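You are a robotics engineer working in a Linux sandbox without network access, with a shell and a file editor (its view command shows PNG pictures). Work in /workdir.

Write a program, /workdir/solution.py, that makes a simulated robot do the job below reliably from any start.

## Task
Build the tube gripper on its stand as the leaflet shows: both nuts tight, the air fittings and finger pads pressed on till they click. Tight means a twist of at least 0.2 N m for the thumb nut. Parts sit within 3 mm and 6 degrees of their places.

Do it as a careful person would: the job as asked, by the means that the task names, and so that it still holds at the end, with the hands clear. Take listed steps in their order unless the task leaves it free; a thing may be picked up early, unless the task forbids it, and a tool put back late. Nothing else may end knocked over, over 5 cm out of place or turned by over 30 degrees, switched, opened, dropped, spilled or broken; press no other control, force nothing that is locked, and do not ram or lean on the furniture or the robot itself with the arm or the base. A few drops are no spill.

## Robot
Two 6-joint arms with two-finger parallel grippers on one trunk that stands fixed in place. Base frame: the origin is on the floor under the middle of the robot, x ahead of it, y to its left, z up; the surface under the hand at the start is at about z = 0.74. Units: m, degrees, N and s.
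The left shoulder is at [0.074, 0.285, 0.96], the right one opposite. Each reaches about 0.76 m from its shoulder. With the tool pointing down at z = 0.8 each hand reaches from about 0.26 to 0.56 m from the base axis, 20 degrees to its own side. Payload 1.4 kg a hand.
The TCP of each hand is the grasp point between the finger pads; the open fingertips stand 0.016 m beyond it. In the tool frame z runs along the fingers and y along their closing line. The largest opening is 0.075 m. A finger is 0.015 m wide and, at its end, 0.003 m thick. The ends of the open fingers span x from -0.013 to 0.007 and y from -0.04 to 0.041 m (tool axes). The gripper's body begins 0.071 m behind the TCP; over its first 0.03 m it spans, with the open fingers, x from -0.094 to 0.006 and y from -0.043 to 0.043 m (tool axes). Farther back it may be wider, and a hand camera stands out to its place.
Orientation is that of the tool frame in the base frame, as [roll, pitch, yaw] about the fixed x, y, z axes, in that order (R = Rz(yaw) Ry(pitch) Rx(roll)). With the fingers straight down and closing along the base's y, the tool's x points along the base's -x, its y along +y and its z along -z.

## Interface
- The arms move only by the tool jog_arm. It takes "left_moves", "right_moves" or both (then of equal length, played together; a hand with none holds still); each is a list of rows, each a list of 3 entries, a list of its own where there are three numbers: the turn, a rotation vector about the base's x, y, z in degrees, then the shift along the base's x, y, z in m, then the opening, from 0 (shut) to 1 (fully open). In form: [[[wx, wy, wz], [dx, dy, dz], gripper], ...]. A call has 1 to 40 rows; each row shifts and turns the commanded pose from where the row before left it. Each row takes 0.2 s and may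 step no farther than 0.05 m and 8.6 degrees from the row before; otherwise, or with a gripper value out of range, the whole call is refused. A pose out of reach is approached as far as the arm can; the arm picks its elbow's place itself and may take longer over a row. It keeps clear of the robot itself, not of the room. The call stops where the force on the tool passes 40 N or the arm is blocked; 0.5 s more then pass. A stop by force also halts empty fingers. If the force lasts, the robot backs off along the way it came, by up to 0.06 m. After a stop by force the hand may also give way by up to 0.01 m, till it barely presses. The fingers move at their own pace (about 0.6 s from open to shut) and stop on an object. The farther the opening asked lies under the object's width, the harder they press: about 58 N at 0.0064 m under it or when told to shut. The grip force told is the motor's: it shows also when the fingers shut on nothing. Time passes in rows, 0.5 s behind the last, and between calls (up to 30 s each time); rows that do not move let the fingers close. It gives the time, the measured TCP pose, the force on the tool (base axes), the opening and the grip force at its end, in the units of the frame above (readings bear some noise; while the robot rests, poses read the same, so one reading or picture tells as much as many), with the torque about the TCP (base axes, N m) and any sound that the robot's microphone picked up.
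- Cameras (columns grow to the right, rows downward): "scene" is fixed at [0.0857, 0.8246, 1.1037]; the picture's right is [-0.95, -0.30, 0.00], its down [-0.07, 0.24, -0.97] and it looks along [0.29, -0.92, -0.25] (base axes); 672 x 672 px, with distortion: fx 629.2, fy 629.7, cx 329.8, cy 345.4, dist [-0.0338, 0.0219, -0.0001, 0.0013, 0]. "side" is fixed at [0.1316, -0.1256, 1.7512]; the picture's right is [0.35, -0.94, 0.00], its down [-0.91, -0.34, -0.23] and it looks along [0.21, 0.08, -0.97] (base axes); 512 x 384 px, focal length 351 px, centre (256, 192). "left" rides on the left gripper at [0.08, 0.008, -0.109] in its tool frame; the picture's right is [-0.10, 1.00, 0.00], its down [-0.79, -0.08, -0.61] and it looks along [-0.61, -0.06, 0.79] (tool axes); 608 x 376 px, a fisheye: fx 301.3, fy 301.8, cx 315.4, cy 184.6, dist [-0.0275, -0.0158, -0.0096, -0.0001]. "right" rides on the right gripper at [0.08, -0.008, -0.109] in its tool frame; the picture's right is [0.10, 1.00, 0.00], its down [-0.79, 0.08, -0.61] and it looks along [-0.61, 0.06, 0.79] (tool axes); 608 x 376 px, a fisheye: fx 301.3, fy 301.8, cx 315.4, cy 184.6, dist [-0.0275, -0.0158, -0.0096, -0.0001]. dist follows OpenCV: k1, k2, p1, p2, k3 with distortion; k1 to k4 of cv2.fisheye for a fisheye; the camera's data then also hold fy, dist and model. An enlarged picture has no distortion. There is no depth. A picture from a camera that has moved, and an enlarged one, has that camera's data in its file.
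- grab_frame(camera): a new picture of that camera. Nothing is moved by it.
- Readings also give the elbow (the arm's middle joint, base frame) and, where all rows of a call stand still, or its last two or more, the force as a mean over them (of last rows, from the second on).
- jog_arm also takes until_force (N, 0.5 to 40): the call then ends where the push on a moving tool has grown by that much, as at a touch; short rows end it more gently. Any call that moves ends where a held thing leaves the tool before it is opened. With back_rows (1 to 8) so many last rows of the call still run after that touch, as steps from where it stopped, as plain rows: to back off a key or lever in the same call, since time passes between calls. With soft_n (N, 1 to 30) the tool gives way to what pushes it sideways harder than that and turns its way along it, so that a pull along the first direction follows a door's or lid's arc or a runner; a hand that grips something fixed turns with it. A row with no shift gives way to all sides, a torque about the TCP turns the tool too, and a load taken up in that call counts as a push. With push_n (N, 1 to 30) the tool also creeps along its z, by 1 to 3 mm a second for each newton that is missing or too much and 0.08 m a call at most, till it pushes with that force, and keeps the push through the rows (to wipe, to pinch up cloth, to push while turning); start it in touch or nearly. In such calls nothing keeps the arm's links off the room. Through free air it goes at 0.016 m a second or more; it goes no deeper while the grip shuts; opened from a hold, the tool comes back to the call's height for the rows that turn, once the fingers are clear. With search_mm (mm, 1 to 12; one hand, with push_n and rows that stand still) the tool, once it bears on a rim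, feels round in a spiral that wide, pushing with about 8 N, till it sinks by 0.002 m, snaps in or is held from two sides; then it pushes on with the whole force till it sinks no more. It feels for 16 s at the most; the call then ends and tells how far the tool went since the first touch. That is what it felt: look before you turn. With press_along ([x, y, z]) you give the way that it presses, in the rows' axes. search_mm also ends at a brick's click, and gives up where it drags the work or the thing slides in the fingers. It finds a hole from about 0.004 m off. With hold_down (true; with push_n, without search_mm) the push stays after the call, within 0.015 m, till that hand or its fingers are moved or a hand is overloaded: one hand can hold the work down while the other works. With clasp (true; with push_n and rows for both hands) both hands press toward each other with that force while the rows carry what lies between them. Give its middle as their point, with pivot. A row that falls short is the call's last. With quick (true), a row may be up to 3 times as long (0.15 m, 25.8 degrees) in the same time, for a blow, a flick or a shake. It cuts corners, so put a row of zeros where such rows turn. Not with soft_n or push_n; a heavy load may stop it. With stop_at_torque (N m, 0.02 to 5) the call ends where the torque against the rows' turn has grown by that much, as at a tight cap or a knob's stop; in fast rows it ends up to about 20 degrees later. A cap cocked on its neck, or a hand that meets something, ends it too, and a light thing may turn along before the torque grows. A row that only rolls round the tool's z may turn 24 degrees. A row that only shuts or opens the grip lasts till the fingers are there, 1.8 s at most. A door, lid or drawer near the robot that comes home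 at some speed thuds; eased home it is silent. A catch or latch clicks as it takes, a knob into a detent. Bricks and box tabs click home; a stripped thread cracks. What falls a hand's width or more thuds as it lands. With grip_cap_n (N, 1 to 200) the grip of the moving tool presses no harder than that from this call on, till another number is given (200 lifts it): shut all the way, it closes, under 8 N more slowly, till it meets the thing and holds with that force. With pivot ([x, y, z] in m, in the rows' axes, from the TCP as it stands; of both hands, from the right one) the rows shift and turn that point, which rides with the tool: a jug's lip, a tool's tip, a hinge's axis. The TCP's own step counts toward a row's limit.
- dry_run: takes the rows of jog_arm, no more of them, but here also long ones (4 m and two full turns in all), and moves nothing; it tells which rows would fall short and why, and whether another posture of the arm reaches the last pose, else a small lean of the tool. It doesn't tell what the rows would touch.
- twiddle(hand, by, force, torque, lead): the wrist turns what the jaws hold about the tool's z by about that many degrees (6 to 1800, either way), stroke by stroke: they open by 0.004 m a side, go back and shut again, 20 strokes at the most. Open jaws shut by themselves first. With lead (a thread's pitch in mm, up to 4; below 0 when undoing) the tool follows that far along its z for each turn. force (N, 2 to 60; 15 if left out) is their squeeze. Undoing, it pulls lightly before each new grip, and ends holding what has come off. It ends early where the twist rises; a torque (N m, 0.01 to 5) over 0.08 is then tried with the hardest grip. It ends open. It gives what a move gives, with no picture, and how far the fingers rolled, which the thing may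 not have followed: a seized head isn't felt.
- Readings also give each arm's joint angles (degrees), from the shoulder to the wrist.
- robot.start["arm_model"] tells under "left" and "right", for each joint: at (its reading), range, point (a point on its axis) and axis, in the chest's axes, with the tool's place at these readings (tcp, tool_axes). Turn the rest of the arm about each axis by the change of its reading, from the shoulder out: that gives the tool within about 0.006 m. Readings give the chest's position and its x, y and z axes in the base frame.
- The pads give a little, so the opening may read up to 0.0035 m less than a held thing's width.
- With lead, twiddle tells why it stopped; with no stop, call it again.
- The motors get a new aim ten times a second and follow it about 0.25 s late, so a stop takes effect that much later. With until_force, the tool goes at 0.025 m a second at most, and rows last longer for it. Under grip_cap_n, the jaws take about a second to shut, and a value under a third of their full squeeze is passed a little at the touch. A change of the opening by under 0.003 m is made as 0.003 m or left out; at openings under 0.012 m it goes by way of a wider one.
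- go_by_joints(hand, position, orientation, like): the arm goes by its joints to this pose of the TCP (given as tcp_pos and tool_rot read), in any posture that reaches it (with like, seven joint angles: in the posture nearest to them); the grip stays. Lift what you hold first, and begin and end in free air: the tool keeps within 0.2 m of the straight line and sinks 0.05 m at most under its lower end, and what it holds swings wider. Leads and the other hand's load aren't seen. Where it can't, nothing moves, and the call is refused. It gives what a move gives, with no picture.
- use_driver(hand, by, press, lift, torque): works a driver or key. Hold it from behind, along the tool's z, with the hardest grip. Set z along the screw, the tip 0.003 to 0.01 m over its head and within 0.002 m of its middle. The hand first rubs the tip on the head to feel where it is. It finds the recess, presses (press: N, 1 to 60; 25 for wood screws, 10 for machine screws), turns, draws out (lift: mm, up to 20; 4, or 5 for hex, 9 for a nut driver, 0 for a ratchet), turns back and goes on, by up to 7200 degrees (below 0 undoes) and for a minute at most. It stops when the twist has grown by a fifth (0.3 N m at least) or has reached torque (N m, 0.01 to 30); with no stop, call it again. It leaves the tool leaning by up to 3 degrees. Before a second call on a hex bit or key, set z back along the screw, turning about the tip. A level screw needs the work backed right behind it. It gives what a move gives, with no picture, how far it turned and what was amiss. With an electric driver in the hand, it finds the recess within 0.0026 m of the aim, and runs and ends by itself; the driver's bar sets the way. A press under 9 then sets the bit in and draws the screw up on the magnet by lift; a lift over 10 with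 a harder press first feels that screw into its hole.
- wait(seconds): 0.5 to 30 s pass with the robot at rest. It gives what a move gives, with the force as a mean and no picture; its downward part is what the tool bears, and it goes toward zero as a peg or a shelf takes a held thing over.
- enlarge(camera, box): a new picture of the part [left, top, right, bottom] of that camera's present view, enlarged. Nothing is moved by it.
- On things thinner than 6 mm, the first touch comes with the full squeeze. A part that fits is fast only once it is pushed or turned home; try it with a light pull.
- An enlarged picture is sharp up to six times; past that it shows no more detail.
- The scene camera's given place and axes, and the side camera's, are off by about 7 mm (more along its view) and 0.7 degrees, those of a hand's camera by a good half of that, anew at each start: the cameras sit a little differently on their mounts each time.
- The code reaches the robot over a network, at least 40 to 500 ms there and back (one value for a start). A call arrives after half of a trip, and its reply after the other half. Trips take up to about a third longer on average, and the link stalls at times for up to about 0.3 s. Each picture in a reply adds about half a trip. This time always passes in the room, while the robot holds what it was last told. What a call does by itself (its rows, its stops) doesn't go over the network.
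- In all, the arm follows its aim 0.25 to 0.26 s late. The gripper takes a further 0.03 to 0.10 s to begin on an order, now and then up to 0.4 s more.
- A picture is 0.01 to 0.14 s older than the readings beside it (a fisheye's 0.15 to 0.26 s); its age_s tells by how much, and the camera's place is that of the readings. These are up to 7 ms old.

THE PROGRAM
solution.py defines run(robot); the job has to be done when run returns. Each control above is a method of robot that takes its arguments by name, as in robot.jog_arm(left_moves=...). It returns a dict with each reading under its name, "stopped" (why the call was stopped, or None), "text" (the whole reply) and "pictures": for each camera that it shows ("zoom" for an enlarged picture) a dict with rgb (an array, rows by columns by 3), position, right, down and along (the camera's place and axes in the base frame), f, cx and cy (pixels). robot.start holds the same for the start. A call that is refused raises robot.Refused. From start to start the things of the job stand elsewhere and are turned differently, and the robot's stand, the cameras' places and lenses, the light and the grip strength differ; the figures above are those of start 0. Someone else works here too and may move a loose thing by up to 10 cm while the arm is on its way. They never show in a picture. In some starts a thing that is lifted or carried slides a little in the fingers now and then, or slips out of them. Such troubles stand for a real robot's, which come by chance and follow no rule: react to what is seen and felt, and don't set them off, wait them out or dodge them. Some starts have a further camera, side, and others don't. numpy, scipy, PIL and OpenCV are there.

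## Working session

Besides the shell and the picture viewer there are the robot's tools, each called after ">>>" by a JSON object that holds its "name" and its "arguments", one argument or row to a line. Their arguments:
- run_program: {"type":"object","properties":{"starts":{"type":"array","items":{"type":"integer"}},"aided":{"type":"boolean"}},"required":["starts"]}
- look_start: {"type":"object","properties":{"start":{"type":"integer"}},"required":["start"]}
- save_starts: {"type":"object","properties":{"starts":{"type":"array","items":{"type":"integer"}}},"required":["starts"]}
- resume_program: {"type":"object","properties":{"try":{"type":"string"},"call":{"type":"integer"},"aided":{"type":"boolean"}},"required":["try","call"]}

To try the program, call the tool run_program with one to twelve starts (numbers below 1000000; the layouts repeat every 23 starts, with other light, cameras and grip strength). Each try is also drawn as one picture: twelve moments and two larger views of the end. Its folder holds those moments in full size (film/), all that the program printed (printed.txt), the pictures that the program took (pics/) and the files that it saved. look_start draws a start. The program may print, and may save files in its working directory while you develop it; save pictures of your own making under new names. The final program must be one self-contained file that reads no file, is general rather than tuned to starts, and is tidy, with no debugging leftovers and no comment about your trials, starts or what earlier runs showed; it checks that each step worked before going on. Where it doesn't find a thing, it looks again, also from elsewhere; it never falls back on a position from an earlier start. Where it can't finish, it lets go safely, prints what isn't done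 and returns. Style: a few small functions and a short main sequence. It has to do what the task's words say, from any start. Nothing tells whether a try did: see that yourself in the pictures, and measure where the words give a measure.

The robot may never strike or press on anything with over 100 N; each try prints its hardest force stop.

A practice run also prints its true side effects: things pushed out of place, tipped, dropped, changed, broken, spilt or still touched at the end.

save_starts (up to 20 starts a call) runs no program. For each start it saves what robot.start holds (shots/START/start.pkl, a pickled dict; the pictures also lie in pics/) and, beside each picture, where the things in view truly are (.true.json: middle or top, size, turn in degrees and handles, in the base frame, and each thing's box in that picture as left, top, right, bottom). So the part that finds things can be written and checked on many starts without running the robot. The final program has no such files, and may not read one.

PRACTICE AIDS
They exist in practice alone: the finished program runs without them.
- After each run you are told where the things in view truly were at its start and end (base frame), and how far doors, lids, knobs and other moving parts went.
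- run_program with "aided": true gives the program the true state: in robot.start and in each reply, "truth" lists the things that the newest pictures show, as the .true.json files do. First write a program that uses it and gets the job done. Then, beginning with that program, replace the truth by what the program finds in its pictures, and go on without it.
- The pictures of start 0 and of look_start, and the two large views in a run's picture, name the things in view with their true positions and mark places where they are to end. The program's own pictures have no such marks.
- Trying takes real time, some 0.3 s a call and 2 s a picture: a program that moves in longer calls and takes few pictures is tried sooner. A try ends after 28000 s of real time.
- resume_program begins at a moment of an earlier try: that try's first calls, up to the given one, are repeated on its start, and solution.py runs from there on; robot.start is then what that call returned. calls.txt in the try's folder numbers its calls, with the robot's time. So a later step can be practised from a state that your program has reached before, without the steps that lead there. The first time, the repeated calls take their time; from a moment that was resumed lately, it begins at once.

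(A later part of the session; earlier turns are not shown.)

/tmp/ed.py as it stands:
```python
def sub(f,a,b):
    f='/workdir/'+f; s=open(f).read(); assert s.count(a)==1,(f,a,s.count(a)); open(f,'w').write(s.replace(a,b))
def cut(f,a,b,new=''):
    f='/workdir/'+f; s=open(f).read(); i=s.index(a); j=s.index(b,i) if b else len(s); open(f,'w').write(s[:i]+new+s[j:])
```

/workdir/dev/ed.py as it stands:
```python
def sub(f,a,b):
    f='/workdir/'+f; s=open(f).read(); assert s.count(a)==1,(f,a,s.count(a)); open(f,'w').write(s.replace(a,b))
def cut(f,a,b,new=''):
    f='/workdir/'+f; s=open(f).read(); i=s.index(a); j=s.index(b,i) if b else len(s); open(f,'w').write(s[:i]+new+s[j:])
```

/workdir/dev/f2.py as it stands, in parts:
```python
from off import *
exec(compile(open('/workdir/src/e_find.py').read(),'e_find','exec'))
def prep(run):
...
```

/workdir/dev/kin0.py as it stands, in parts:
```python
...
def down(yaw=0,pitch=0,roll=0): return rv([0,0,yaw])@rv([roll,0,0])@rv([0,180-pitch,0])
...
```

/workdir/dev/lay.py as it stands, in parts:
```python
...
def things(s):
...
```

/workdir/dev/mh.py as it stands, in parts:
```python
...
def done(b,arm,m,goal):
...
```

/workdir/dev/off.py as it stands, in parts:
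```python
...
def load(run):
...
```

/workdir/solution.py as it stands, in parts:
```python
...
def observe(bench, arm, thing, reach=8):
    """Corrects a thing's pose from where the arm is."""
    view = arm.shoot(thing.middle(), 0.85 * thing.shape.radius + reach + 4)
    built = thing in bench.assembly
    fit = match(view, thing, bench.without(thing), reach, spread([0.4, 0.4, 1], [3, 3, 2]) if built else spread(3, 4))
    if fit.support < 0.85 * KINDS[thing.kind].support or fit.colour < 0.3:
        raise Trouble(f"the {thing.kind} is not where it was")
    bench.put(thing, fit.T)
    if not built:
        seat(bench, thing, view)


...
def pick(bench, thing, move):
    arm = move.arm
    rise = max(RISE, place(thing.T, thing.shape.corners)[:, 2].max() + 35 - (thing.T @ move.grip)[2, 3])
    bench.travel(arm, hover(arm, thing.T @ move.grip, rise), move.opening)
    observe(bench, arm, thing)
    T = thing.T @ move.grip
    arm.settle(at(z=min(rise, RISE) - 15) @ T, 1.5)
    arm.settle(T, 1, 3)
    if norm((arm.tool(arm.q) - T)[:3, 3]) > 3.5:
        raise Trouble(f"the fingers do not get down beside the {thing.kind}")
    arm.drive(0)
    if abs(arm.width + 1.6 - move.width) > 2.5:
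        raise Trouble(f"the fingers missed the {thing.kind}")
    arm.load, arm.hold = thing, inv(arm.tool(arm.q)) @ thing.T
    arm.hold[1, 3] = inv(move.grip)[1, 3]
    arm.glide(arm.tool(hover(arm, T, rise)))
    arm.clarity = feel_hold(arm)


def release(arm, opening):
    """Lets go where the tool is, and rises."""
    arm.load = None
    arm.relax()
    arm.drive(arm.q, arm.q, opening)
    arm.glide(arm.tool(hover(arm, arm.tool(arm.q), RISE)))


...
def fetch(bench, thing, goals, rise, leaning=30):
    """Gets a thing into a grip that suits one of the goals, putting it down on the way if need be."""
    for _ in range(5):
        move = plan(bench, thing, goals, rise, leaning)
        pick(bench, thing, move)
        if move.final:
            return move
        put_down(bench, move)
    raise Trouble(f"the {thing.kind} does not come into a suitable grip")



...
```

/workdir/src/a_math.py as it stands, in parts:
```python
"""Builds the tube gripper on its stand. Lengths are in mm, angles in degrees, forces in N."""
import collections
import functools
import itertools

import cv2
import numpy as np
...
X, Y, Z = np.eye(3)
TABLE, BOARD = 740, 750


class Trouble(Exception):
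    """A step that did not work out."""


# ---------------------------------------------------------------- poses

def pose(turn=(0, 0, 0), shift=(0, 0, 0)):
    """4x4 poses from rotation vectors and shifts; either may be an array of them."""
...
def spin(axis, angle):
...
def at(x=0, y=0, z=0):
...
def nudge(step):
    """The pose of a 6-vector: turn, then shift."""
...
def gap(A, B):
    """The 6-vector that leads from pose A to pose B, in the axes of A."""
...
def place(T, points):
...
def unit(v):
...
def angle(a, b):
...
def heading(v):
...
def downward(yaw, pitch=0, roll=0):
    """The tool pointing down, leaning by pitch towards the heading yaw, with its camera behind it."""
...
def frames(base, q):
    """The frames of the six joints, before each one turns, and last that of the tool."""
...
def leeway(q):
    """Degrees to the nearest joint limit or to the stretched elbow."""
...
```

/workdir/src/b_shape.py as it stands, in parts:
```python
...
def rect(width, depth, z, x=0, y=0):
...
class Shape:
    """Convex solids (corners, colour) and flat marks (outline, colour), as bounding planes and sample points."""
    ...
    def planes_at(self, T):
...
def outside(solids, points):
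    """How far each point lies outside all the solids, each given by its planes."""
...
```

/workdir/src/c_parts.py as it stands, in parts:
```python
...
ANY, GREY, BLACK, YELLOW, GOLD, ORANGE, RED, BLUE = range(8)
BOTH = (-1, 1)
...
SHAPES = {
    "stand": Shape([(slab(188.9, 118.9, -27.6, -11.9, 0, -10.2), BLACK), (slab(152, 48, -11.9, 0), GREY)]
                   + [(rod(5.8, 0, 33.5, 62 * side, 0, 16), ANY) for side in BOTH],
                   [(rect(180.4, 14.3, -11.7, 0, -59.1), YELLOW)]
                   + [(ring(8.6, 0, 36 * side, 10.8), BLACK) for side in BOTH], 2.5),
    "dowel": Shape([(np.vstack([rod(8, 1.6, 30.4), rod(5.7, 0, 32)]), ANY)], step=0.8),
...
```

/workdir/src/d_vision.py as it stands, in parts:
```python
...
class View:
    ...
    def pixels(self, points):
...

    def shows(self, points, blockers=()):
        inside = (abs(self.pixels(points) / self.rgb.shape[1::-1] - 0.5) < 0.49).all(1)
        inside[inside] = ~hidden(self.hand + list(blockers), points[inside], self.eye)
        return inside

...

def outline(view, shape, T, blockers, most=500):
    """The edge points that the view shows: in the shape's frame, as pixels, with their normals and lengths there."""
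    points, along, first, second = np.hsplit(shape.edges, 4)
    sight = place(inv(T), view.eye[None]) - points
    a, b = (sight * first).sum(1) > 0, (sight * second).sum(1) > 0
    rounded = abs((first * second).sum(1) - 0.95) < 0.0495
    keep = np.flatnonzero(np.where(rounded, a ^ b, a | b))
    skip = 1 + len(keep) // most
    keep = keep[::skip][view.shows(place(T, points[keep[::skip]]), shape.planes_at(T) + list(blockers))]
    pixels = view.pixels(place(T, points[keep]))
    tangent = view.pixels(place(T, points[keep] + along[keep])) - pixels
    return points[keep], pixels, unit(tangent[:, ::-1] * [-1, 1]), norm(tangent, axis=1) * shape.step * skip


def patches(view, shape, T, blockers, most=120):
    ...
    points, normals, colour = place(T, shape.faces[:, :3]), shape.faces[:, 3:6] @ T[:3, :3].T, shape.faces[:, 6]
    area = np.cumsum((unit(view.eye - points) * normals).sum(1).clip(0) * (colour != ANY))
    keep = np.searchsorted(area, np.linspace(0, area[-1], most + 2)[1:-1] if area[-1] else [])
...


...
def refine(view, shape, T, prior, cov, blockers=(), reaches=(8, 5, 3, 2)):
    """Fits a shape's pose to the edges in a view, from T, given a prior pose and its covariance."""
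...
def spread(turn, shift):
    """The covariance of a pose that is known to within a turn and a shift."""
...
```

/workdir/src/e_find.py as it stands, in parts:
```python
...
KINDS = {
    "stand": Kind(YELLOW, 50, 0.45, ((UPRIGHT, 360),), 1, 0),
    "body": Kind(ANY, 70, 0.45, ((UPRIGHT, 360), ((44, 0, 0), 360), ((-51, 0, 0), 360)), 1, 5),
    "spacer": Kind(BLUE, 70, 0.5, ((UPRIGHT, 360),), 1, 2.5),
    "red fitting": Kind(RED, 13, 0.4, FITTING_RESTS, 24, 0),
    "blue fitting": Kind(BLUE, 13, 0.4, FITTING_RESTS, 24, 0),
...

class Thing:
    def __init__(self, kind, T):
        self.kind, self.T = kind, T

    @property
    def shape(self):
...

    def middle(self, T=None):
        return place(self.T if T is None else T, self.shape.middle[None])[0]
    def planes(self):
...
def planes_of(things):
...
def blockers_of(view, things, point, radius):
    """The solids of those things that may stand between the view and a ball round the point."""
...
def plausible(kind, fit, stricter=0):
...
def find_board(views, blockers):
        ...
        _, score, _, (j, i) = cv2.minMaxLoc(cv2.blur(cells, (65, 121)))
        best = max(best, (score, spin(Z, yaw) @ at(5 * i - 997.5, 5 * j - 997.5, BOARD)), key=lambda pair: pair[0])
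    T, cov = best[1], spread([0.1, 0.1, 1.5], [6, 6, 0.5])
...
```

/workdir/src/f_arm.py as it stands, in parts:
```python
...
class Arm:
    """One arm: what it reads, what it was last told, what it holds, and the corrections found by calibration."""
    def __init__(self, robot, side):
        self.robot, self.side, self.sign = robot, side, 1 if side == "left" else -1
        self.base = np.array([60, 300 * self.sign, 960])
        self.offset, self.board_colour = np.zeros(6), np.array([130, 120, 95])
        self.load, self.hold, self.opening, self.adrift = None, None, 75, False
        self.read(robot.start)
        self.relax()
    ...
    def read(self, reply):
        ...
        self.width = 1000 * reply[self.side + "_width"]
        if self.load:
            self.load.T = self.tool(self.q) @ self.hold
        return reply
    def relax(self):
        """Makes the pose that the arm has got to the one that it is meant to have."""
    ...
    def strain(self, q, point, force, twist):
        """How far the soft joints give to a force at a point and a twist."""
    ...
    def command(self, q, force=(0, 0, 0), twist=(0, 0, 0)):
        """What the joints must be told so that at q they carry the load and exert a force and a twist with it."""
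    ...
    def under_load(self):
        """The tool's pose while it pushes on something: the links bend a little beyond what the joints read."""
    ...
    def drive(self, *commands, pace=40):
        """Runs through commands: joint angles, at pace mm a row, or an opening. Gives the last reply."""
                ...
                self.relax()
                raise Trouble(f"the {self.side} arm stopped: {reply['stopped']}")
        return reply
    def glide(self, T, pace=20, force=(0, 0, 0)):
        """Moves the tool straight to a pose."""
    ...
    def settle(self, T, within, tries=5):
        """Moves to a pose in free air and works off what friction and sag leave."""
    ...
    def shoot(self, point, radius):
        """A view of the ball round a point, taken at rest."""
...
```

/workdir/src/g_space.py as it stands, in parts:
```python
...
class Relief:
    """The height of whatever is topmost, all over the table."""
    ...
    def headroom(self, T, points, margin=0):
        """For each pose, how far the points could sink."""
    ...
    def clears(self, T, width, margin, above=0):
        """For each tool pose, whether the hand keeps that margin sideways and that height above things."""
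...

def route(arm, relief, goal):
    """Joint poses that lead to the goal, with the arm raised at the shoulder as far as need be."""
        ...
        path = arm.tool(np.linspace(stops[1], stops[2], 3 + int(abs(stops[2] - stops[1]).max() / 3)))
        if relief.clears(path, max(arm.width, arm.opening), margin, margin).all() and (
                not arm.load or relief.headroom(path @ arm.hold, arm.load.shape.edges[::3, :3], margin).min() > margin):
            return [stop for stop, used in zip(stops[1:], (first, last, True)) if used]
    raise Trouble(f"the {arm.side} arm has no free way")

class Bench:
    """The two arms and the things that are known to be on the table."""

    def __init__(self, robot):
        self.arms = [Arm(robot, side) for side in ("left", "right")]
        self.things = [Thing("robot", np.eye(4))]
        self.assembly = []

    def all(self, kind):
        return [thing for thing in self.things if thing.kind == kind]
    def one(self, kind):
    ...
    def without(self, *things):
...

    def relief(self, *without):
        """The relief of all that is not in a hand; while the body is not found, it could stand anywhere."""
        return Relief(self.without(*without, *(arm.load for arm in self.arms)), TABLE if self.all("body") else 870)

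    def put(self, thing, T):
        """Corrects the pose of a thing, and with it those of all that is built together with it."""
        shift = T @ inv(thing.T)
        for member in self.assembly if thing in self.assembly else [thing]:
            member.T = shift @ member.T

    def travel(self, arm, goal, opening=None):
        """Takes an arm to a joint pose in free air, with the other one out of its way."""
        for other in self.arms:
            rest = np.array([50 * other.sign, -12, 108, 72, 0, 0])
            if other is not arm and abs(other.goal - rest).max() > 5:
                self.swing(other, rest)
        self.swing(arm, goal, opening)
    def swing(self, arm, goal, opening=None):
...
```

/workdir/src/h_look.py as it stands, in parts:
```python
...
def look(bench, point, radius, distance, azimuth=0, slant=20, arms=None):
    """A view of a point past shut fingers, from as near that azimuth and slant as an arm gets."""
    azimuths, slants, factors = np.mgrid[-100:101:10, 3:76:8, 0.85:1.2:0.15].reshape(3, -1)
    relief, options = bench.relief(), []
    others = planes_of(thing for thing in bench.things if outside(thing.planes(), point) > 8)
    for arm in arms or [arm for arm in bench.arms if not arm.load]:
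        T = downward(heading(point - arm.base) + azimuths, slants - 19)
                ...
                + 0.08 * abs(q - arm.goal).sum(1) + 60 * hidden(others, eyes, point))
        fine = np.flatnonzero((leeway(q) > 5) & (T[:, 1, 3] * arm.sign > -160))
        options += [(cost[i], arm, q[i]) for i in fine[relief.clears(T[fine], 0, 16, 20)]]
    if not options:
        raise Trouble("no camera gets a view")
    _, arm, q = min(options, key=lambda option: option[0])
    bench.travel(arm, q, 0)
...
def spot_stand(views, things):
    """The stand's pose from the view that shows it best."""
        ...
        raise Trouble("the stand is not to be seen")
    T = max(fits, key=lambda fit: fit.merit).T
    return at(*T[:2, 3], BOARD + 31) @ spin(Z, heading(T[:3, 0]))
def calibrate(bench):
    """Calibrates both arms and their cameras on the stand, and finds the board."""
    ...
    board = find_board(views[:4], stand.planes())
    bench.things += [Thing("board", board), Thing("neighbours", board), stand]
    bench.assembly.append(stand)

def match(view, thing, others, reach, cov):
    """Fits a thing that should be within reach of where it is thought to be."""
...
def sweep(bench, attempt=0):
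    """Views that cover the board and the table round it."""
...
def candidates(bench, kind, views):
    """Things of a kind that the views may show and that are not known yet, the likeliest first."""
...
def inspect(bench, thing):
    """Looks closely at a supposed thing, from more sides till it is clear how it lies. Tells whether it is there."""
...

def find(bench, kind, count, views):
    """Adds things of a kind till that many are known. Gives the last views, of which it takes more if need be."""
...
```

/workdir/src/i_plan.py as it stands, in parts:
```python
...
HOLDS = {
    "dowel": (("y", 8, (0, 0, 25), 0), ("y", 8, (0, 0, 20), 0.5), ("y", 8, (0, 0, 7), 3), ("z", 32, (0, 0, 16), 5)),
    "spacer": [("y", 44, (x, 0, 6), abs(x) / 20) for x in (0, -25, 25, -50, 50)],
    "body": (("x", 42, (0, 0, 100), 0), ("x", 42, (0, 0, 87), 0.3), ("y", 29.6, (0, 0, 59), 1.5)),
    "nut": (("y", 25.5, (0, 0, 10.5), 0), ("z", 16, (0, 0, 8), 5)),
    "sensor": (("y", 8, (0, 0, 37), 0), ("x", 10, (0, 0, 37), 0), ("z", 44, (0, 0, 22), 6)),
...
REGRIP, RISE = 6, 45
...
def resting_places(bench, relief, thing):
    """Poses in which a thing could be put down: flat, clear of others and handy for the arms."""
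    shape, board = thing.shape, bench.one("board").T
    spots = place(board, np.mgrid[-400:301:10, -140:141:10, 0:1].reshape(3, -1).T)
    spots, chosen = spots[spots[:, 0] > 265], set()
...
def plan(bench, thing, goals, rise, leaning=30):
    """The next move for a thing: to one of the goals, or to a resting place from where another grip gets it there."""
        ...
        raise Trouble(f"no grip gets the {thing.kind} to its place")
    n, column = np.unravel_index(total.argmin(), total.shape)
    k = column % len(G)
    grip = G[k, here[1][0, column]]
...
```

```bash
cd /workdir && python - <<'E'
exec(open('/workdir/dev/ed.py').read())
sub('src/a_math.py','''    """A step that did not work out."""
''','''    """A step that did not work out."""


class Stopped(Trouble):
    """A move that the robot ended early."""
''')
s=open('src/c_parts.py').read().rstrip('\n')+'''

# The leaflet's steps: the part, its seat on the stand, the height above it at which it meets its hole or post, the
# height to which it slides under a light push, and that push.
Step = collections.namedtuple("Step", "kind seat entry proud push")
STEPS = ([Step("dowel", at(36 * side, 10.8, -12), 12, 0, 2) for side in BOTH]
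         + [Step("spacer", at(), 33.5, 0, 2), Step("body", at(z=12), 21.5, 0, 2)]
         + [Step("nut", at(62 * side, 0, 18.8), 14.7, 6.5, 2) for side in BOTH]
         + [Step("sensor", at(16 * side, 31.2, 42), 24, 0, 2) for side in BOTH]
         + [Step("red fitting", at(-16, -40, 48), 12, 4.5, 7), Step("blue fitting", at(16, -40, 48), 12, 4.5, 7)]
         + [Step("finger", at(18 * side, 0, 88), 43, 0, 2) for side in BOTH]
         + [Step("pad", at(18 * side, 0, 122), 9, 1.5, 7) for side in BOTH])
CLICKING = ("red fitting", "blue fitting", "pad")
END_FOR_END = ("dowel", "spacer", "finger")


@functools.cache
def built(count):
    """The shape of the stand after that many steps."""
    members = [(SHAPES["stand"], np.eye(4))] + [(SHAPES[step.kind], step.seat) for step in STEPS[:count]]
    return Shape([(place(T, corners), colour) for shape, T in members for corners, colour in shape.solids],
                 [(place(T, corners), colour) for shape, T in members for corners, colour in shape.marks], 1.5)


'''
open('src/c_parts.py','w').write(s)
sub('src/d_vision.py','''    def shows(self, points, blockers=()):
        inside = (abs(self.pixels(points) / self.rgb.shape[1::-1] - 0.5) < 0.49).all(1)
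''','''    def frames(self, points):
        return (abs(self.pixels(points) / self.rgb.shape[1::-1] - 0.5) < 0.49).all(1)

    def shows(self, points, blockers=()):
        inside = self.frames(points)
''')
sub('src/d_vision.py','keep = np.flatnonzero(np.where(rounded, a ^ b, a | b))','keep = np.flatnonzero(np.where(rounded, a ^ b, a | b) & view.frames(place(T, points)))')
sub('src/d_vision.py',".sum(1).clip(0) * (colour != ANY))",".sum(1).clip(0) * (colour != ANY) * view.frames(points))")
sub('src/d_vision.py',"def outline(view, shape, T, blockers, most=500)","def outline(view, shape, T, blockers, most=700)")
cut('src/e_find.py','class Thing:','    def middle(','''class Thing:
    def __init__(self, kind, T):
        self.kind, self.T, self.shape = kind, T, SHAPES[kind]

''')
sub('src/f_arm.py','''        self.load, self.hold, self.opening, self.adrift = None, None, 75, False
''','''        self.load, self.hold, self.clarity, self.source = None, None, 0, None
        self.opening, self.adrift, self.clicks = 75, False, 0
''')
sub('src/f_arm.py','''        if self.load:
            self.load.T''','''        self.clicks += any(sound in str(reply.get("heard")) for sound in ("snap", "click"))
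        if self.load:
            self.load.T''')
sub('src/f_arm.py','raise Trouble(f"the {self.side} arm stopped','raise Stopped(f"the {self.side} arm stopped')
cut('src/g_space.py','class Bench:','    def all(','''class Bench:
    """The two arms, the things that are known to be on the table, and how many steps are done."""

    def __init__(self, robot):
        self.arms = [Arm(robot, side) for side in ("left", "right")]
        self.things, self.done, self.failures = [Thing("robot", np.eye(4))], 0, 0
        self.unknown, self.phantoms, self.dice = 870, [], np.random.default_rng(0)

''')
cut('src/g_space.py','    def relief(self, *without):','    def travel(','''    def relief(self, *without):
        """The relief of all that is not in a hand, and no lower than what may stand about unseen."""
        return Relief(self.without(*without, *(arm.load for arm in self.arms)), self.unknown)

    def wanted(self, kind):
        return sum(step.kind == kind for step in STEPS[self.done:])

''')
sub('src/g_space.py','''def route(arm, relief, goal):''','''def free(arm, relief, T, margin):
    """For each tool pose, whether the hand and its load keep the margin from everything."""
    fine = relief.clears(T, max(arm.width, arm.opening), margin, margin)
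    return fine & (relief.headroom(T @ arm.hold, arm.load.shape.edges[::3, :3], margin) > margin) if arm.load else fine


def route(arm, relief, goal):''')
cut('src/g_space.py','        if relief.clears(path, max(','            return [stop','''        if free(arm, relief, path, margin).all():
''')
sub('src/h_look.py','''    bench.things += [Thing("board", board), Thing("neighbours", board), stand]
    bench.assembly.append(stand)''','''    bench.things += [Thing("board", board), Thing("neighbours", board), stand]''')
sub('src/h_look.py','''    azimuths, slants, factors = np.mgrid[-100:101:10, 3:76:8, 0.85:1.2:0.15].reshape(3, -1)
''','''    azimuths, slants, factors = np.reshape(np.meshgrid(range(-100, 101, 10), range(3, 76, 8), (0.85, 1, 1.2, 1.5, 1.9)), (3, -1))
''')
sub('src/h_look.py','''    others = planes_of(thing for thing in bench.things if outside(thing.planes(), point) > 8)
''','''    others = [planes for planes in planes_of(bench.things) if outside([planes], point) > 3]
''')
sub('src/h_look.py','''        fine = np.flatnonzero((leeway(q) > 5) & (T[:, 1, 3] * arm.sign > -160))
''','''        fine = np.flatnonzero((leeway(q) > 5) & (T[:, 1, 3] * arm.sign > -160))
        fine = fine[np.argsort(cost[fine])[:400]]
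''')
cut('src/h_look.py','def find(bench',None,'') if 0 else None
s=open('src/h_look.py').read(); s=s[:s.index('def find(bench')]+'''def gather(bench, kind, views):
    """Adds the things of a kind that the views show and a closer look confirms. Tells whether all are known now."""
    refuted = []
    for thing in candidates(bench, kind, views) if len(bench.all(kind)) < bench.wanted(kind) else ():
        point = thing.middle()
        taken = outside(planes_of(other for other in bench.things if other.kind in KINDS), point) < 2
        misses = sum(other.kind == kind and norm(other.middle() - point) < 12 for other in bench.phantoms)
        if len(bench.all(kind)) < bench.wanted(kind) and not taken and misses < 2 and all(norm(point - old) > 12 for old in refuted):
            refuted.append(point)
            if inspect(bench, thing) and all(norm(thing.middle() - other.middle()) > 7 for other in bench.things):
                bench.things.append(thing)
    return len(bench.all(kind)) >= bench.wanted(kind)


def survey(bench, needed=("body", "spacer"), near=None):
    """Looks for all parts that are not known: near a point first, then all over till the needed ones are found."""
    for attempt in range(0 if near is None else -1, 5):
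        views = [look(bench, near, 135, 330)] if attempt < 0 else sweep(bench, attempt + bench.failures)
        for kind in list(KINDS)[1:]:
            gather(bench, kind, views)
            bench.unknown = TABLE if bench.all("body") else bench.unknown
        if all(bench.all(kind) for kind in needed) and (attempt >= 0 or len(bench.all(needed[0])) == bench.wanted(needed[0])):
            return
    raise Trouble("not to be seen: " + ", ".join(kind for kind in needed if not bench.all(kind)))


'''
open('src/h_look.py','w').write(s)
sub('src/i_plan.py','''    n, column = np.unravel_index(total.argmin(), total.shape)
''','''    total += min(bench.failures, 4) * 1.5 * bench.dice.random(total.shape[1])
    n, column = np.unravel_index(total.argmin(), total.shape)
''')
sub('src/i_plan.py','np.mgrid[-400:301:10, -140:141:10, 0:1]','np.mgrid[-280:281:10, -140:141:10, 0:1]')
E
cat > src/j_hand.py <<'E'
# ---------------------------------------------------------------- picking and placing

def fit_stand(bench, view, reach=8):
    """Corrects the pose of the stand, with all that is on it, from a view."""
    stand = bench.one("stand")
    for reach, cov in ((reach, spread([0.4, 0.4, 1], [3, 3, 2])), (30, spread([0.7, 0.7, 4], [15, 15, 2]))):
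        fit = match(view, stand, bench.without(stand), reach, cov)
        if fit.support > 0.38 and fit.colour > 0.3:
            stand.T = fit.T
            return
    raise Trouble("the stand is not where it was")


def observe(bench, arm, thing):
    """Corrects a loose thing's pose from where the arm is."""
    view = arm.shoot(thing.middle(), 0.85 * thing.shape.radius + 14)
    fit = match(view, thing, bench.without(thing), 8, spread(3, 4))
    if not plausible(thing.kind, fit):
        raise Trouble(f"the {thing.kind} is not where it was")
    thing.T = fit.T
    seat(bench, thing, view)


def feel_hold(arm):
    """Corrects how the load sits between the fingers, where it may have slid or turned."""
    thing = arm.load
    if arm.width < arm.source.width - 4.5:
        raise Trouble(f"the {thing.kind} slipped out")
    view = arm.shoot(thing.middle(), thing.shape.radius + 8)
    about_tool = gap(arm.hold, at(z=10) @ nudge(np.eye(6) / 1e3) @ at(z=-10) @ arm.hold) * 1e3
    cov = about_tool.T @ spread([1.5, 5, 1.5], [2.5, 0.5, 2.5]) @ about_tool
    fit = match(view, thing, (), 6, cov)
    if fit.support < 0.85 * (arm.clarity or 0.7):
        holds = at(z=10) @ spin(Y, np.arange(-30, 31, 10)) @ at(z=-10) @ arm.hold
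        other = max((match(view, Thing(thing.kind, view.tool @ hold), (), 12, 4 * cov) for hold in holds), key=merit)
        fit = other if other.support > fit.support + 0.12 else fit
    if fit.support > max(0.3, 0.75 * arm.clarity):
        arm.hold, thing.T, arm.clarity = inv(view.tool) @ fit.T, fit.T, arm.clarity or fit.support


def above(bench, arm, T, least):
    """The pose at least that far above a tool pose from which hand and load can move off, or the highest in reach."""
    poses = at(z=np.arange(0, 130, 5)) @ T
    poses = poses[:max(1, np.cumprod(leeway(arm.reach(poses)) > [-9] + [1] * 25).sum())]
    fine = free(arm, bench.relief(), poses, 12) & (poses[:, 2, 3] >= T[2, 3] + least)
    return poses[fine.argmax() if fine.any() else -1]


def approach(bench, arm, T, least, opening=None):
    """Takes the arm to above a tool pose."""
    arm.opening = arm.opening if opening is None else opening
    bench.travel(arm, arm.reach(above(bench, arm, T, least)))


def rise(bench, arm, least=25):
    arm.glide(above(bench, arm, arm.tool(arm.goal), least))


def pick(bench, thing, move):
    arm = move.arm
    approach(bench, arm, thing.T @ move.grip, RISE, move.opening)
    observe(bench, arm, thing)
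    T = thing.T @ move.grip
    arm.settle(at(z=min(30, (arm.tool(arm.goal) - T)[2, 3] - 5)) @ T, 1.5)
    arm.settle(T, 1, 3)
    if norm((arm.tool(arm.q) - T)[:3, 3]) > 3.5:
        raise Trouble(f"the fingers do not get down beside the {thing.kind}")
    arm.drive(0)
    if abs(arm.width + 1 - move.width) > 2.8:
        bench.phantoms += [thing] * (arm.width < 2)
        release(bench, arm, move.opening)
        raise Trouble(f"the fingers missed the {thing.kind}")
    arm.load, arm.hold, arm.clarity = thing, inv(arm.tool(arm.q)) @ thing.T, 0
    arm.hold[1, 3], arm.source = inv(move.grip)[1, 3], move._replace(T=thing.T, release=move.opening)
    rise(bench, arm, RISE)
    feel_hold(arm)


def release(bench, arm, opening):
    """Lets go where the tool is, and rises."""
    arm.load = None
    arm.relax()
    arm.drive(arm.q, arm.q, opening)
    rise(bench, arm)


def put_down(bench, move):
    arm = move.arm
    approach(bench, arm, move.T @ inv(arm.hold), 25)
    feel_hold(arm)
    T = move.T @ inv(arm.hold)
    arm.settle(at(z=6) @ T, 2)
    arm.glide(at(z=-2) @ T, 4, -1.5 * Z)
    release(bench, arm, move.release)


def fetch(bench, thing, goals, height, leaning=30):
    """Gets a thing into a grip that suits one of the goals, putting it down on the way if need be."""
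    for _ in range(5):
        move = plan(bench, thing, goals, height, leaning)
        bench.sought = thing
        pick(bench, thing, move)
        if move.final:
            return move
        put_down(bench, move)
    raise Trouble(f"the {thing.kind} does not come into a suitable grip")


def recover(bench):
    """After a trouble: puts back what a hand holds, gets the hands clear, and forgets where the last part was."""
    for arm in bench.arms:
        if arm.load and arm.width > arm.source.width - 4.5:
            with contextlib.suppress(Trouble):
                arm.glide(arm.tool(arm.q))
                rise(bench, arm, 0)
                put_down(bench, arm.source)
        if arm.load or not free(arm, bench.relief(), arm.tool(arm.q)[None], 4)[0]:
            with contextlib.suppress(Trouble):
                release(bench, arm, arm.width + 8 if arm.opening < arm.width - 3 else arm.width)
    bench.things = bench.without(bench.sought)


E
cat > src/k_fit.py <<'E'
# ---------------------------------------------------------------- fitting parts

TAPS = [np.zeros(2)] + [size * spin(Z, turn)[:2, 0] for size, turns in ((1.1, range(0, 360, 90)), (2.2, range(22, 360, 45)))
                        for turn in turns]


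def watch(bench, arm, step, reach=8):
    """Corrects the stand's pose from what the arm sees round a seat."""
    fit_stand(bench, arm.shoot(Thing(step.kind, bench.one("stand").T @ step.seat).middle(), 45 + SHAPES[step.kind].radius), reach)


def insert(bench, step, thing):
    """Takes a part to its seat, feels for the hole, slides the part in and lets go."""
    stand, shape = bench.one("stand"), thing.shape
    ways = [np.eye(4)] + [at(*shape.middle) @ spin(Y, 180) @ at(*-shape.middle)] * (step.kind in END_FOR_END)
    seats = stand.T @ step.seat @ np.array(ways)
    move = fetch(bench, thing, seats, step.entry + 20)
    arm, seat = move.arm, inv(stand.T) @ move.T

    def tool(height, offset=(0, 0)):
        return stand.T @ at(*offset, height) @ seat @ inv(arm.hold)

    def height():
        return (thing.middle(inv(stand.T) @ arm.under_load() @ arm.hold) - thing.middle(seat))[2]

    approach(bench, arm, tool(step.entry), 15)
    watch(bench, arm, step)
    for count, offset in enumerate(TAPS[:1] + TAPS):
        if count in (0, 1, 6):
            feel_hold(arm)
            if not bench.relief().clears(tool(step.proud)[None], arm.width, 0, -2)[0]:
                raise Trouble(f"the {step.kind} has slid too far in the fingers")
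            arm.settle(tool(step.entry + 7), 1.5)
            watch(bench, arm, step, 3)
        arm.settle(tool(step.entry + 2.5, offset), 0.5)
        arm.glide(tool(step.entry - 7, offset), 3, -step.push * Z)
        if height() < step.entry - 3.5:
            break
    else:
        raise Trouble(f"the {step.kind} does not go in")
    for more, shake in zip((2, 4, 5, 5, 6, 6), np.multiply(3, TAPS)):
        arm.glide(tool(step.proud - 1, offset + shake), 4, -(step.push + more) * Z)
        if height() < step.proud + 1.5:
            break
    else:
        raise Trouble(f"the {step.kind} jams")
    arm.drive(arm.command(arm.reach(tool(max(height(), 0), offset))), pace=12)
    release(bench, arm, move.release)
    bench.things.remove(thing)


def sighted(bench, step):
    """The step's part as it is seen on its hole or post, or None."""
    stand, shape, fits = bench.one("stand"), SHAPES[step.kind], []
    for azimuth in (0, 70, -70):
        top = place(stand.T @ step.seat, Z[None] * (shape.corners[:, 2].max() - 6))[0]
        view = look(bench, top, 40 + shape.radius, 170 + shape.radius, azimuth, 45)
        thing = Thing(step.kind, stand.T @ step.seat)
        bench.things.append(thing)
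        try:
            fit_stand(bench, view)
        finally:
            bench.things.remove(thing)
        blockers = blockers_of(view, bench.things, top, shape.radius)
        fits += [refine(view, shape, T, T, spread(1, [0.6, 0.6, 3]), blockers, (5, 3, 2))
                 for T in stand.T @ step.seat @ at(z=np.arange(0, step.entry + 2, 2.5))]
        if plausible(step.kind, max(fits, key=merit)):
            return Thing(step.kind, max(fits, key=merit).T)
    return None


def press(bench, step, thing):
    """Presses on a push-fit part with the shut fingertips, harder and harder, till it clicks."""
    stand, relief, top = bench.one("stand"), bench.relief(), thing.shape.corners[:, 2].max()
    yaws, leans = np.mgrid[0:360:15, -40:41:10].reshape(2, -1)
    touches = step.seat @ at(z=top) @ downward(yaws, leans) @ at(3 * np.sign(leans), 0, -16)
    options = []
    for arm in bench.arms:
        q = arm.reach(stand.T @ touches)
        room = np.minimum(leeway(q), leeway(arm.reach(at(z=35) @ stand.T @ touches)))
        for i in np.flatnonzero((room > 4) & relief.clears(stand.T @ touches, 0, 6)):
            give = arm.strain(q[i], thing.middle(), -30 * Z, 0)
            if leeway(q[i] + give) > -8:
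                options.append(((leans[i] / 15) ** 2 + abs(give).max() / 4 + max(0, 15 - room[i]) / 5
                                + bench.failures * bench.dice.random(), arm, touches[i]))
    if not options:
        raise Trouble(f"no finger gets at the {step.kind}")
    _, arm, touch = min(options, key=first)
    clicks = arm.clicks
    bench.things.append(thing)
    try:
        approach(bench, arm, stand.T @ touch, 30, 0)
        watch(bench, arm, step)
    finally:
        bench.things.remove(thing)
    arm.settle(at(z=step.proud + 5) @ stand.T @ touch, 0.8)
    with contextlib.suppress(Stopped):
        arm.glide(stand.T @ touch, 3, -3 * Z)
        for force in range(9, 34, 3):
            if arm.clicks == clicks:
                arm.drive(arm.command(arm.goal, -force * Z), pace=5)
    arm.drive(arm.command(arm.goal), pace=15)
    rise(bench, arm, 30)


def strokes(bench, step):
    """The arm and the run of grips, in the stand's frame, that turn a nut farthest at one go."""
    stand, relief, options = bench.one("stand"), bench.relief(), []
    for arm, lean in itertools.product(bench.arms, range(-60, 61, 10)):
        grips = step.seat @ at(z=13.5) @ downward(-np.arange(0, 720, 3), lean) @ at(z=-8)
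        fine = np.minimum(leeway(arm.reach(stand.T @ grips)), leeway(arm.reach(at(z=25) @ stand.T @ grips))) > 3
        fine[fine] = relief.clears(stand.T @ grips[fine], 35, 4, 1)
        runs = [list(run) for usable, run in itertools.groupby(range(len(grips)), fine.__getitem__) if usable]
        options += [(len(run) / (1 + (lean / 45) ** 2), arm, grips[run]) for run in runs if len(run) > 4]
    if not options:
        raise Trouble("no hand gets at the nut")
    return max(options, key=first)[1:]


def screw(bench, step):
    """Turns a nut down, stroke by stroke, till the fingers slip on it against a firm twist. Tells whether they did."""
    stand = bench.one("stand")
    arm, grips = strokes(bench, step)
    approach(bench, arm, stand.T @ grips[0], 30, 35)
    watch(bench, arm, step)
    arm.settle(at(z=20) @ stand.T @ grips[0], 1.5)
    arm.settle(stand.T @ grips[0], 1, 3)
    path, twists = arm.reach(stand.T @ grips[np.r_[0:len(grips) - 1:2, -1]]), [0]
    for _ in range(9 * 120 // (len(grips) - 1)):
        with contextlib.suppress(Stopped):
            reply = arm.drive(20, 20, *(arm.command(q, -3 * Z) for q in path))
            twists.append(1000 * reply[arm.side + "_wrist_torque"][2])
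        arm.drive(arm.q, 35, *map(arm.command, path[::-1]))
        if min(np.abs(twists[-3:])) > 300:
            break
    arm.goal = path[0]
    rise(bench, arm, 30)
    return min(np.abs(twists[-3:])) > 300


def loose(bench, kind):
    """A loose part of a kind; it is looked for if none is known, or if one has gone astray."""
    if bench.sought and bench.sought not in bench.things or not bench.all(kind):
        near, bench.sought = bench.sought and bench.sought.middle() * [1, 1, 0] + BOARD * Z, None
        survey(bench, [kind], near)
    return bench.all(kind)[bench.failures % len(bench.all(kind))]


def install(bench, step):
    """Does one step of the leaflet, and goes on trying till the part is seen to sit right and is fast."""
    seen, tight, clicks, bench.failures = None, False, sum(arm.clicks for arm in bench.arms), 0
    for _ in range(12):
        try:
            if not seen:
                insert(bench, step, loose(bench, step.kind))
            elif height > step.proud + 3.5:
                bench.things.append(seen)
                insert(bench, step, seen)
            elif step.kind == "nut":
                tight = screw(bench, step)
            else:
                press(bench, step, seen)
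            bench.sought = None
        except Trouble as trouble:
            print(f"Trying again: {trouble}")
            bench.failures += 1
            recover(bench)
        seen = sighted(bench, step)
        height = seen and (inv(bench.one("stand").T @ step.seat) @ seen.T)[2, 3]
        clicked = sum(arm.clicks for arm in bench.arms) > clicks
        if seen and height < 2.5 and (tight or step.kind != "nut") and (clicked or step.kind not in CLICKING):
            bench.done += 1
            bench.one("stand").shape = built(bench.done)
            return
    raise Trouble(f"the {step.kind} could not be fitted")


E
cat > src/l_haul.py <<'E'
# ---------------------------------------------------------------- bringing the stand within reach

def awkwardness(bench, T):
    """For poses of the stand: how far its seats lie beyond the reach of a hand that points down."""
    seats = place(T, np.array([step.seat[:3, 3] for step in STEPS]))
    far = np.min([norm((seats - arm.base)[..., :2], axis=-1) for arm in bench.arms], 0)
    return (((far - 475).clip(0) / 25) ** 2).mean(-1) + (far.max(-1) - 475).clip(0) / 25


def trail(T, side, bearing, lengths):
    """The stand's poses as one stud is pulled along a bearing; the other end follows like a trailer."""
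    skew = np.radians(heading(side * T[:3, 0]) - bearing)
    skew = np.degrees(2 * np.arctan(np.tan(skew / 2) * np.exp(-lengths / 142)))
    return (at(*(T @ at(62 * side))[:2, 3], BOARD + 31) @ spin(Z, bearing) @ at(lengths)
            @ spin(Z, skew + 90 - 90 * side) @ at(-62 * side))


def in_the_way(bench, poses):
    swept = [planes for T in poses for planes in SHAPES["stand"].planes_at(T)[:1]]
    return [thing for thing in bench.things if thing.kind in HOLDS
            and outside(swept, place(thing.T, thing.shape.edges[::5, :3]) * [1, 1, 0] + (BOARD + 10) * Z).min() < 16]


def plan_haul(bench):
    """The best pull: its cost, the stud, the bearing and the stand's poses on the way."""
    stand, fixed = bench.one("stand"), Relief(bench.all("board") + bench.all("neighbours"))
    rim, lengths, options = SHAPES["stand"].edges[:, :3], np.arange(0, 201, 10), []
    rim = rim[rim[:, 2] < -27][::3]
    for side, bearing in itertools.product(BOTH, range(100, 261, 10)):
        poses = trail(stand.T, side, bearing, lengths)
        stud, skew = (stand.T @ at(62 * side))[:3, 3], angle(side * stand.T[:3, 0], spin(Z, bearing)[:3, 0])
        if skew > 150 or all(norm(stud - arm.base) > 700 or abs((heading(arm.base - stud) - bearing + 180) % 360 - 180) > 40
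                             for arm in bench.arms):
            continue
        clear = [fixed.height(place(T, rim), min(12, 2 * i)).max() < BOARD + 1 for i, T in enumerate(poses)]
        rear, front = (fixed.height(place(poses, rect(10, 100, 0, x * side, -10))).min(1) >= BOARD - 1 for x in (-80, 90))
        costs = awkwardness(bench, poses) + lengths / 300 + max(0, skew - 125) / 50
        for i in np.flatnonzero(np.cumprod(rear & np.r_[True, clear[1:]]) * front * (lengths >= 40))[::2]:
            options.append((costs[i] + 0.25 * len(in_the_way(bench, poses[:i + 1])), side, bearing, poses[:i + 1]))
    return min(options, key=first, default=(np.inf, 0, 0, ()))


def haul_grip(bench, side, bearing, poses):
    """The arm and the grip on a stud with which a pull strains the soft joints least."""
    relief, way, options = bench.relief(), spin(Z, bearing)[:3, 0], []
    studs = place(np.array([bench.one("stand").T, poses[-1]]), np.array([[62 * side, 0, 25]]))[:, 0]
    forces = [22 * unit(0.5 * way + T[:3, 0] * (way @ T[:3, 0])) + 17 * Z for T in poses[[0, -1]]]
    for arm, yaw, lean in itertools.product(bench.arms, range(-90, 91, 15), range(20, 71, 10)):
        T = at(*studs.T) @ downward(yaw, lean) @ at(z=-6)
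        q = arm.reach(np.array([*T, at(z=35) @ T[0]]))
        if leeway(q).min() > 6 and relief.clears(T[:1], 22, 4)[0]:
            give = np.array([arm.strain(*each, 0) for each in zip(q, studs, forces)])
            if leeway(q[:2] + give).min() > 0:
                options.append((norm(give / [8, 5, 8, 12, 12, 12]), arm, T[0]))
    if not options:
        raise Trouble("no hand gets at the stand")
    return min(options, key=first)[1:]


def haul(bench, side, bearing, poses):
    """Pulls the stand by a stud, taking some weight off that end, just hard enough to keep it sliding."""
    stand, way, length = bench.one("stand"), spin(Z, bearing)[:3, 0], 10 * (len(poses) - 1)
    arm, T = haul_grip(bench, side, bearing, poses)
    grip = inv(stand.T) @ T
    approach(bench, arm, T, 35, 22)
    fit_stand(bench, arm.shoot(stand.middle(), 100))
    T = stand.T @ grip
    arm.settle(at(z=18) @ T, 1.5)
    arm.settle(T, 1, 2)
    arm.drive(0)
    pull, moved, steps = 13 * way, np.zeros(3), []
    while moved @ way < length - 6 and arm.width > 3 and (len(steps) < 16 or sum(steps[-16:]) > 8):
        with contextlib.suppress(Stopped):
            arm.drive(arm.command(arm.reach(at(*way * (moved @ way + 12)) @ T), pull + (5 + 0.58 * norm(pull)) * Z), pace=12)
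        steps.append((arm.under_load() - T)[:3, 3] @ way - moved @ way)
        moved = (arm.under_load() - T)[:3, 3] * [1, 1, 0]
        pull = pull + way * np.clip(8 - steps[-1], -8, 5) * 0.35 + 0.12 * (way * (moved @ way) - moved)
        pull *= min(1, 24 / norm(pull))
    stand.T = trail(stand.T, side, heading(moved), norm(moved))
    with contextlib.suppress(Stopped):
        arm.drive(arm.command(arm.reach(at(*moved) @ T)), pace=12)
    release(bench, arm, 22)


def refind_stand(bench):
    stand = bench.one("stand")
    view = look(bench, stand.middle(), 170, 330)
    guesses = [Thing("stand", stand.T @ spin(Z, turn)) for turn in range(-24, 25, 12)]
    fit = max((match(view, guess, (), 35, spread(3, 20)) for guess in guesses), key=merit)
    stand.T = fit.T if plausible("stand", fit) else spot_stand([view, *sweep(bench)], [])


def set_aside(bench, thing, poses):
    """Puts a thing down clear of the stand's way."""
    relief = Relief(bench.without(thing) + [Thing("stand", T) for T in poses[::2]])
    places = resting_places(bench, relief, thing)
    if not len(places):
        raise Trouble(f"there is no room for the {thing.kind}")
    put_down(bench, fetch(bench, thing, places, RISE, 50))


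def bring_near(bench):
    """Slides the stand, with its way cleared first, till the hands can work on it from above."""
    for _ in range(6):
        now = awkwardness(bench, bench.one("stand").T)
        cost, side, bearing, poses = plan_haul(bench) if now > 2.5 else (np.inf, 0, 0, ())
        if cost > now:
            return
        try:
            for thing in in_the_way(bench, poses):
                set_aside(bench, thing, poses)
            bench.sought = None
            haul(bench, side, bearing, poses)
        except Trouble as trouble:
            print(f"Trying again: {trouble}")
            bench.failures += 1
            recover(bench)
            survey(bench)
        refind_stand(bench)


E
cat > src/m_main.py <<'E'
# ---------------------------------------------------------------- the job

def stow(bench):
    """Lets go safely and takes both hands out of the way."""
    recover(bench)
    for arm in bench.arms:
        with contextlib.suppress(Trouble):
            bench.swing(arm, arm.rest)


def run(robot):
    bench = Bench(robot)
    try:
        calibrate(bench)
        survey(bench)
        bring_near(bench)
        for step in STEPS:
            install(bench, step)
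        print("The gripper is built.")
    except (Trouble, robot.Refused) as trouble:
        print(f"Stopped: {trouble}. Not fitted: " + ", ".join(step.kind for step in STEPS[bench.done:]))
    stow(bench)
E
python - <<'E'
exec(open('/workdir/dev/ed.py').read())
sub('src/a_math.py','import collections\n','import collections\nimport contextlib\n')
sub('src/a_math.py','import itertools\n','import itertools\nimport operator\n')
sub('src/a_math.py','TABLE, BOARD = 740, 750\n','TABLE, BOARD = 740, 750\nfirst, merit = operator.itemgetter(0), operator.attrgetter("merit")\n')
sub('src/f_arm.py','''        self.base = np.array([60, 300 * self.sign, 960])
''','''        self.base, self.rest = np.array([60, 300 * self.sign, 960]), np.array([50 * self.sign, -12, 108, 72, 0, 0])
''')
sub('src/g_space.py','''            rest = np.array([50 * other.sign, -12, 108, 72, 0, 0])
            if other is not arm and abs(other.goal - rest).max() > 5:
                self.swing(other, rest)''','''            if other is not arm and abs(other.goal - other.rest).max() > 5:
                self.swing(other, other.rest)''')
sub('src/g_space.py','self.unknown, self.phantoms, self.dice = 870, [], np.random.default_rng(0)','self.unknown, self.sought, self.phantoms, self.dice = 870, None, [], np.random.default_rng(0)')
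import re,glob
for f in glob.glob('/workdir/src/*.py'):
    s=open(f).read(); s=s.replace('key=lambda fit: fit.merit','key=merit').replace('key=lambda option: option[0]','key=first').replace('key=lambda pair: pair[0]','key=first'); open(f,'w').write(s)
E
grep -n "first\b" src/[bdg]_*.py | head -20
```

```text
src/b_shape.py:47:    def add_edge(self, a, b, first, second):
src/b_shape.py:50:        self.edges.append(np.c_[points, np.tile(np.r_[unit(b - a), first, second], (count, 1))])
src/d_vision.py:79:    points, along, first, second = np.hsplit(shape.edges, 4)
src/d_vision.py:81:    a, b = (sight * first).sum(1) > 0, (sight * second).sum(1) > 0
src/d_vision.py:82:    rounded = abs((first * second).sum(1) - 0.95) < 0.0495
src/g_space.py:61:    for margin, (first, last) in itertools.product((16, 8, 2), raises):
src/g_space.py:62:        stops = np.array([arm.goal, arm.goal, goal, goal]) - np.outer([0, first, last, 0], np.eye(6)[1])
src/g_space.py:65:            return [stop for stop, used in zip(stops[1:], (first, last, True)) if used]
```

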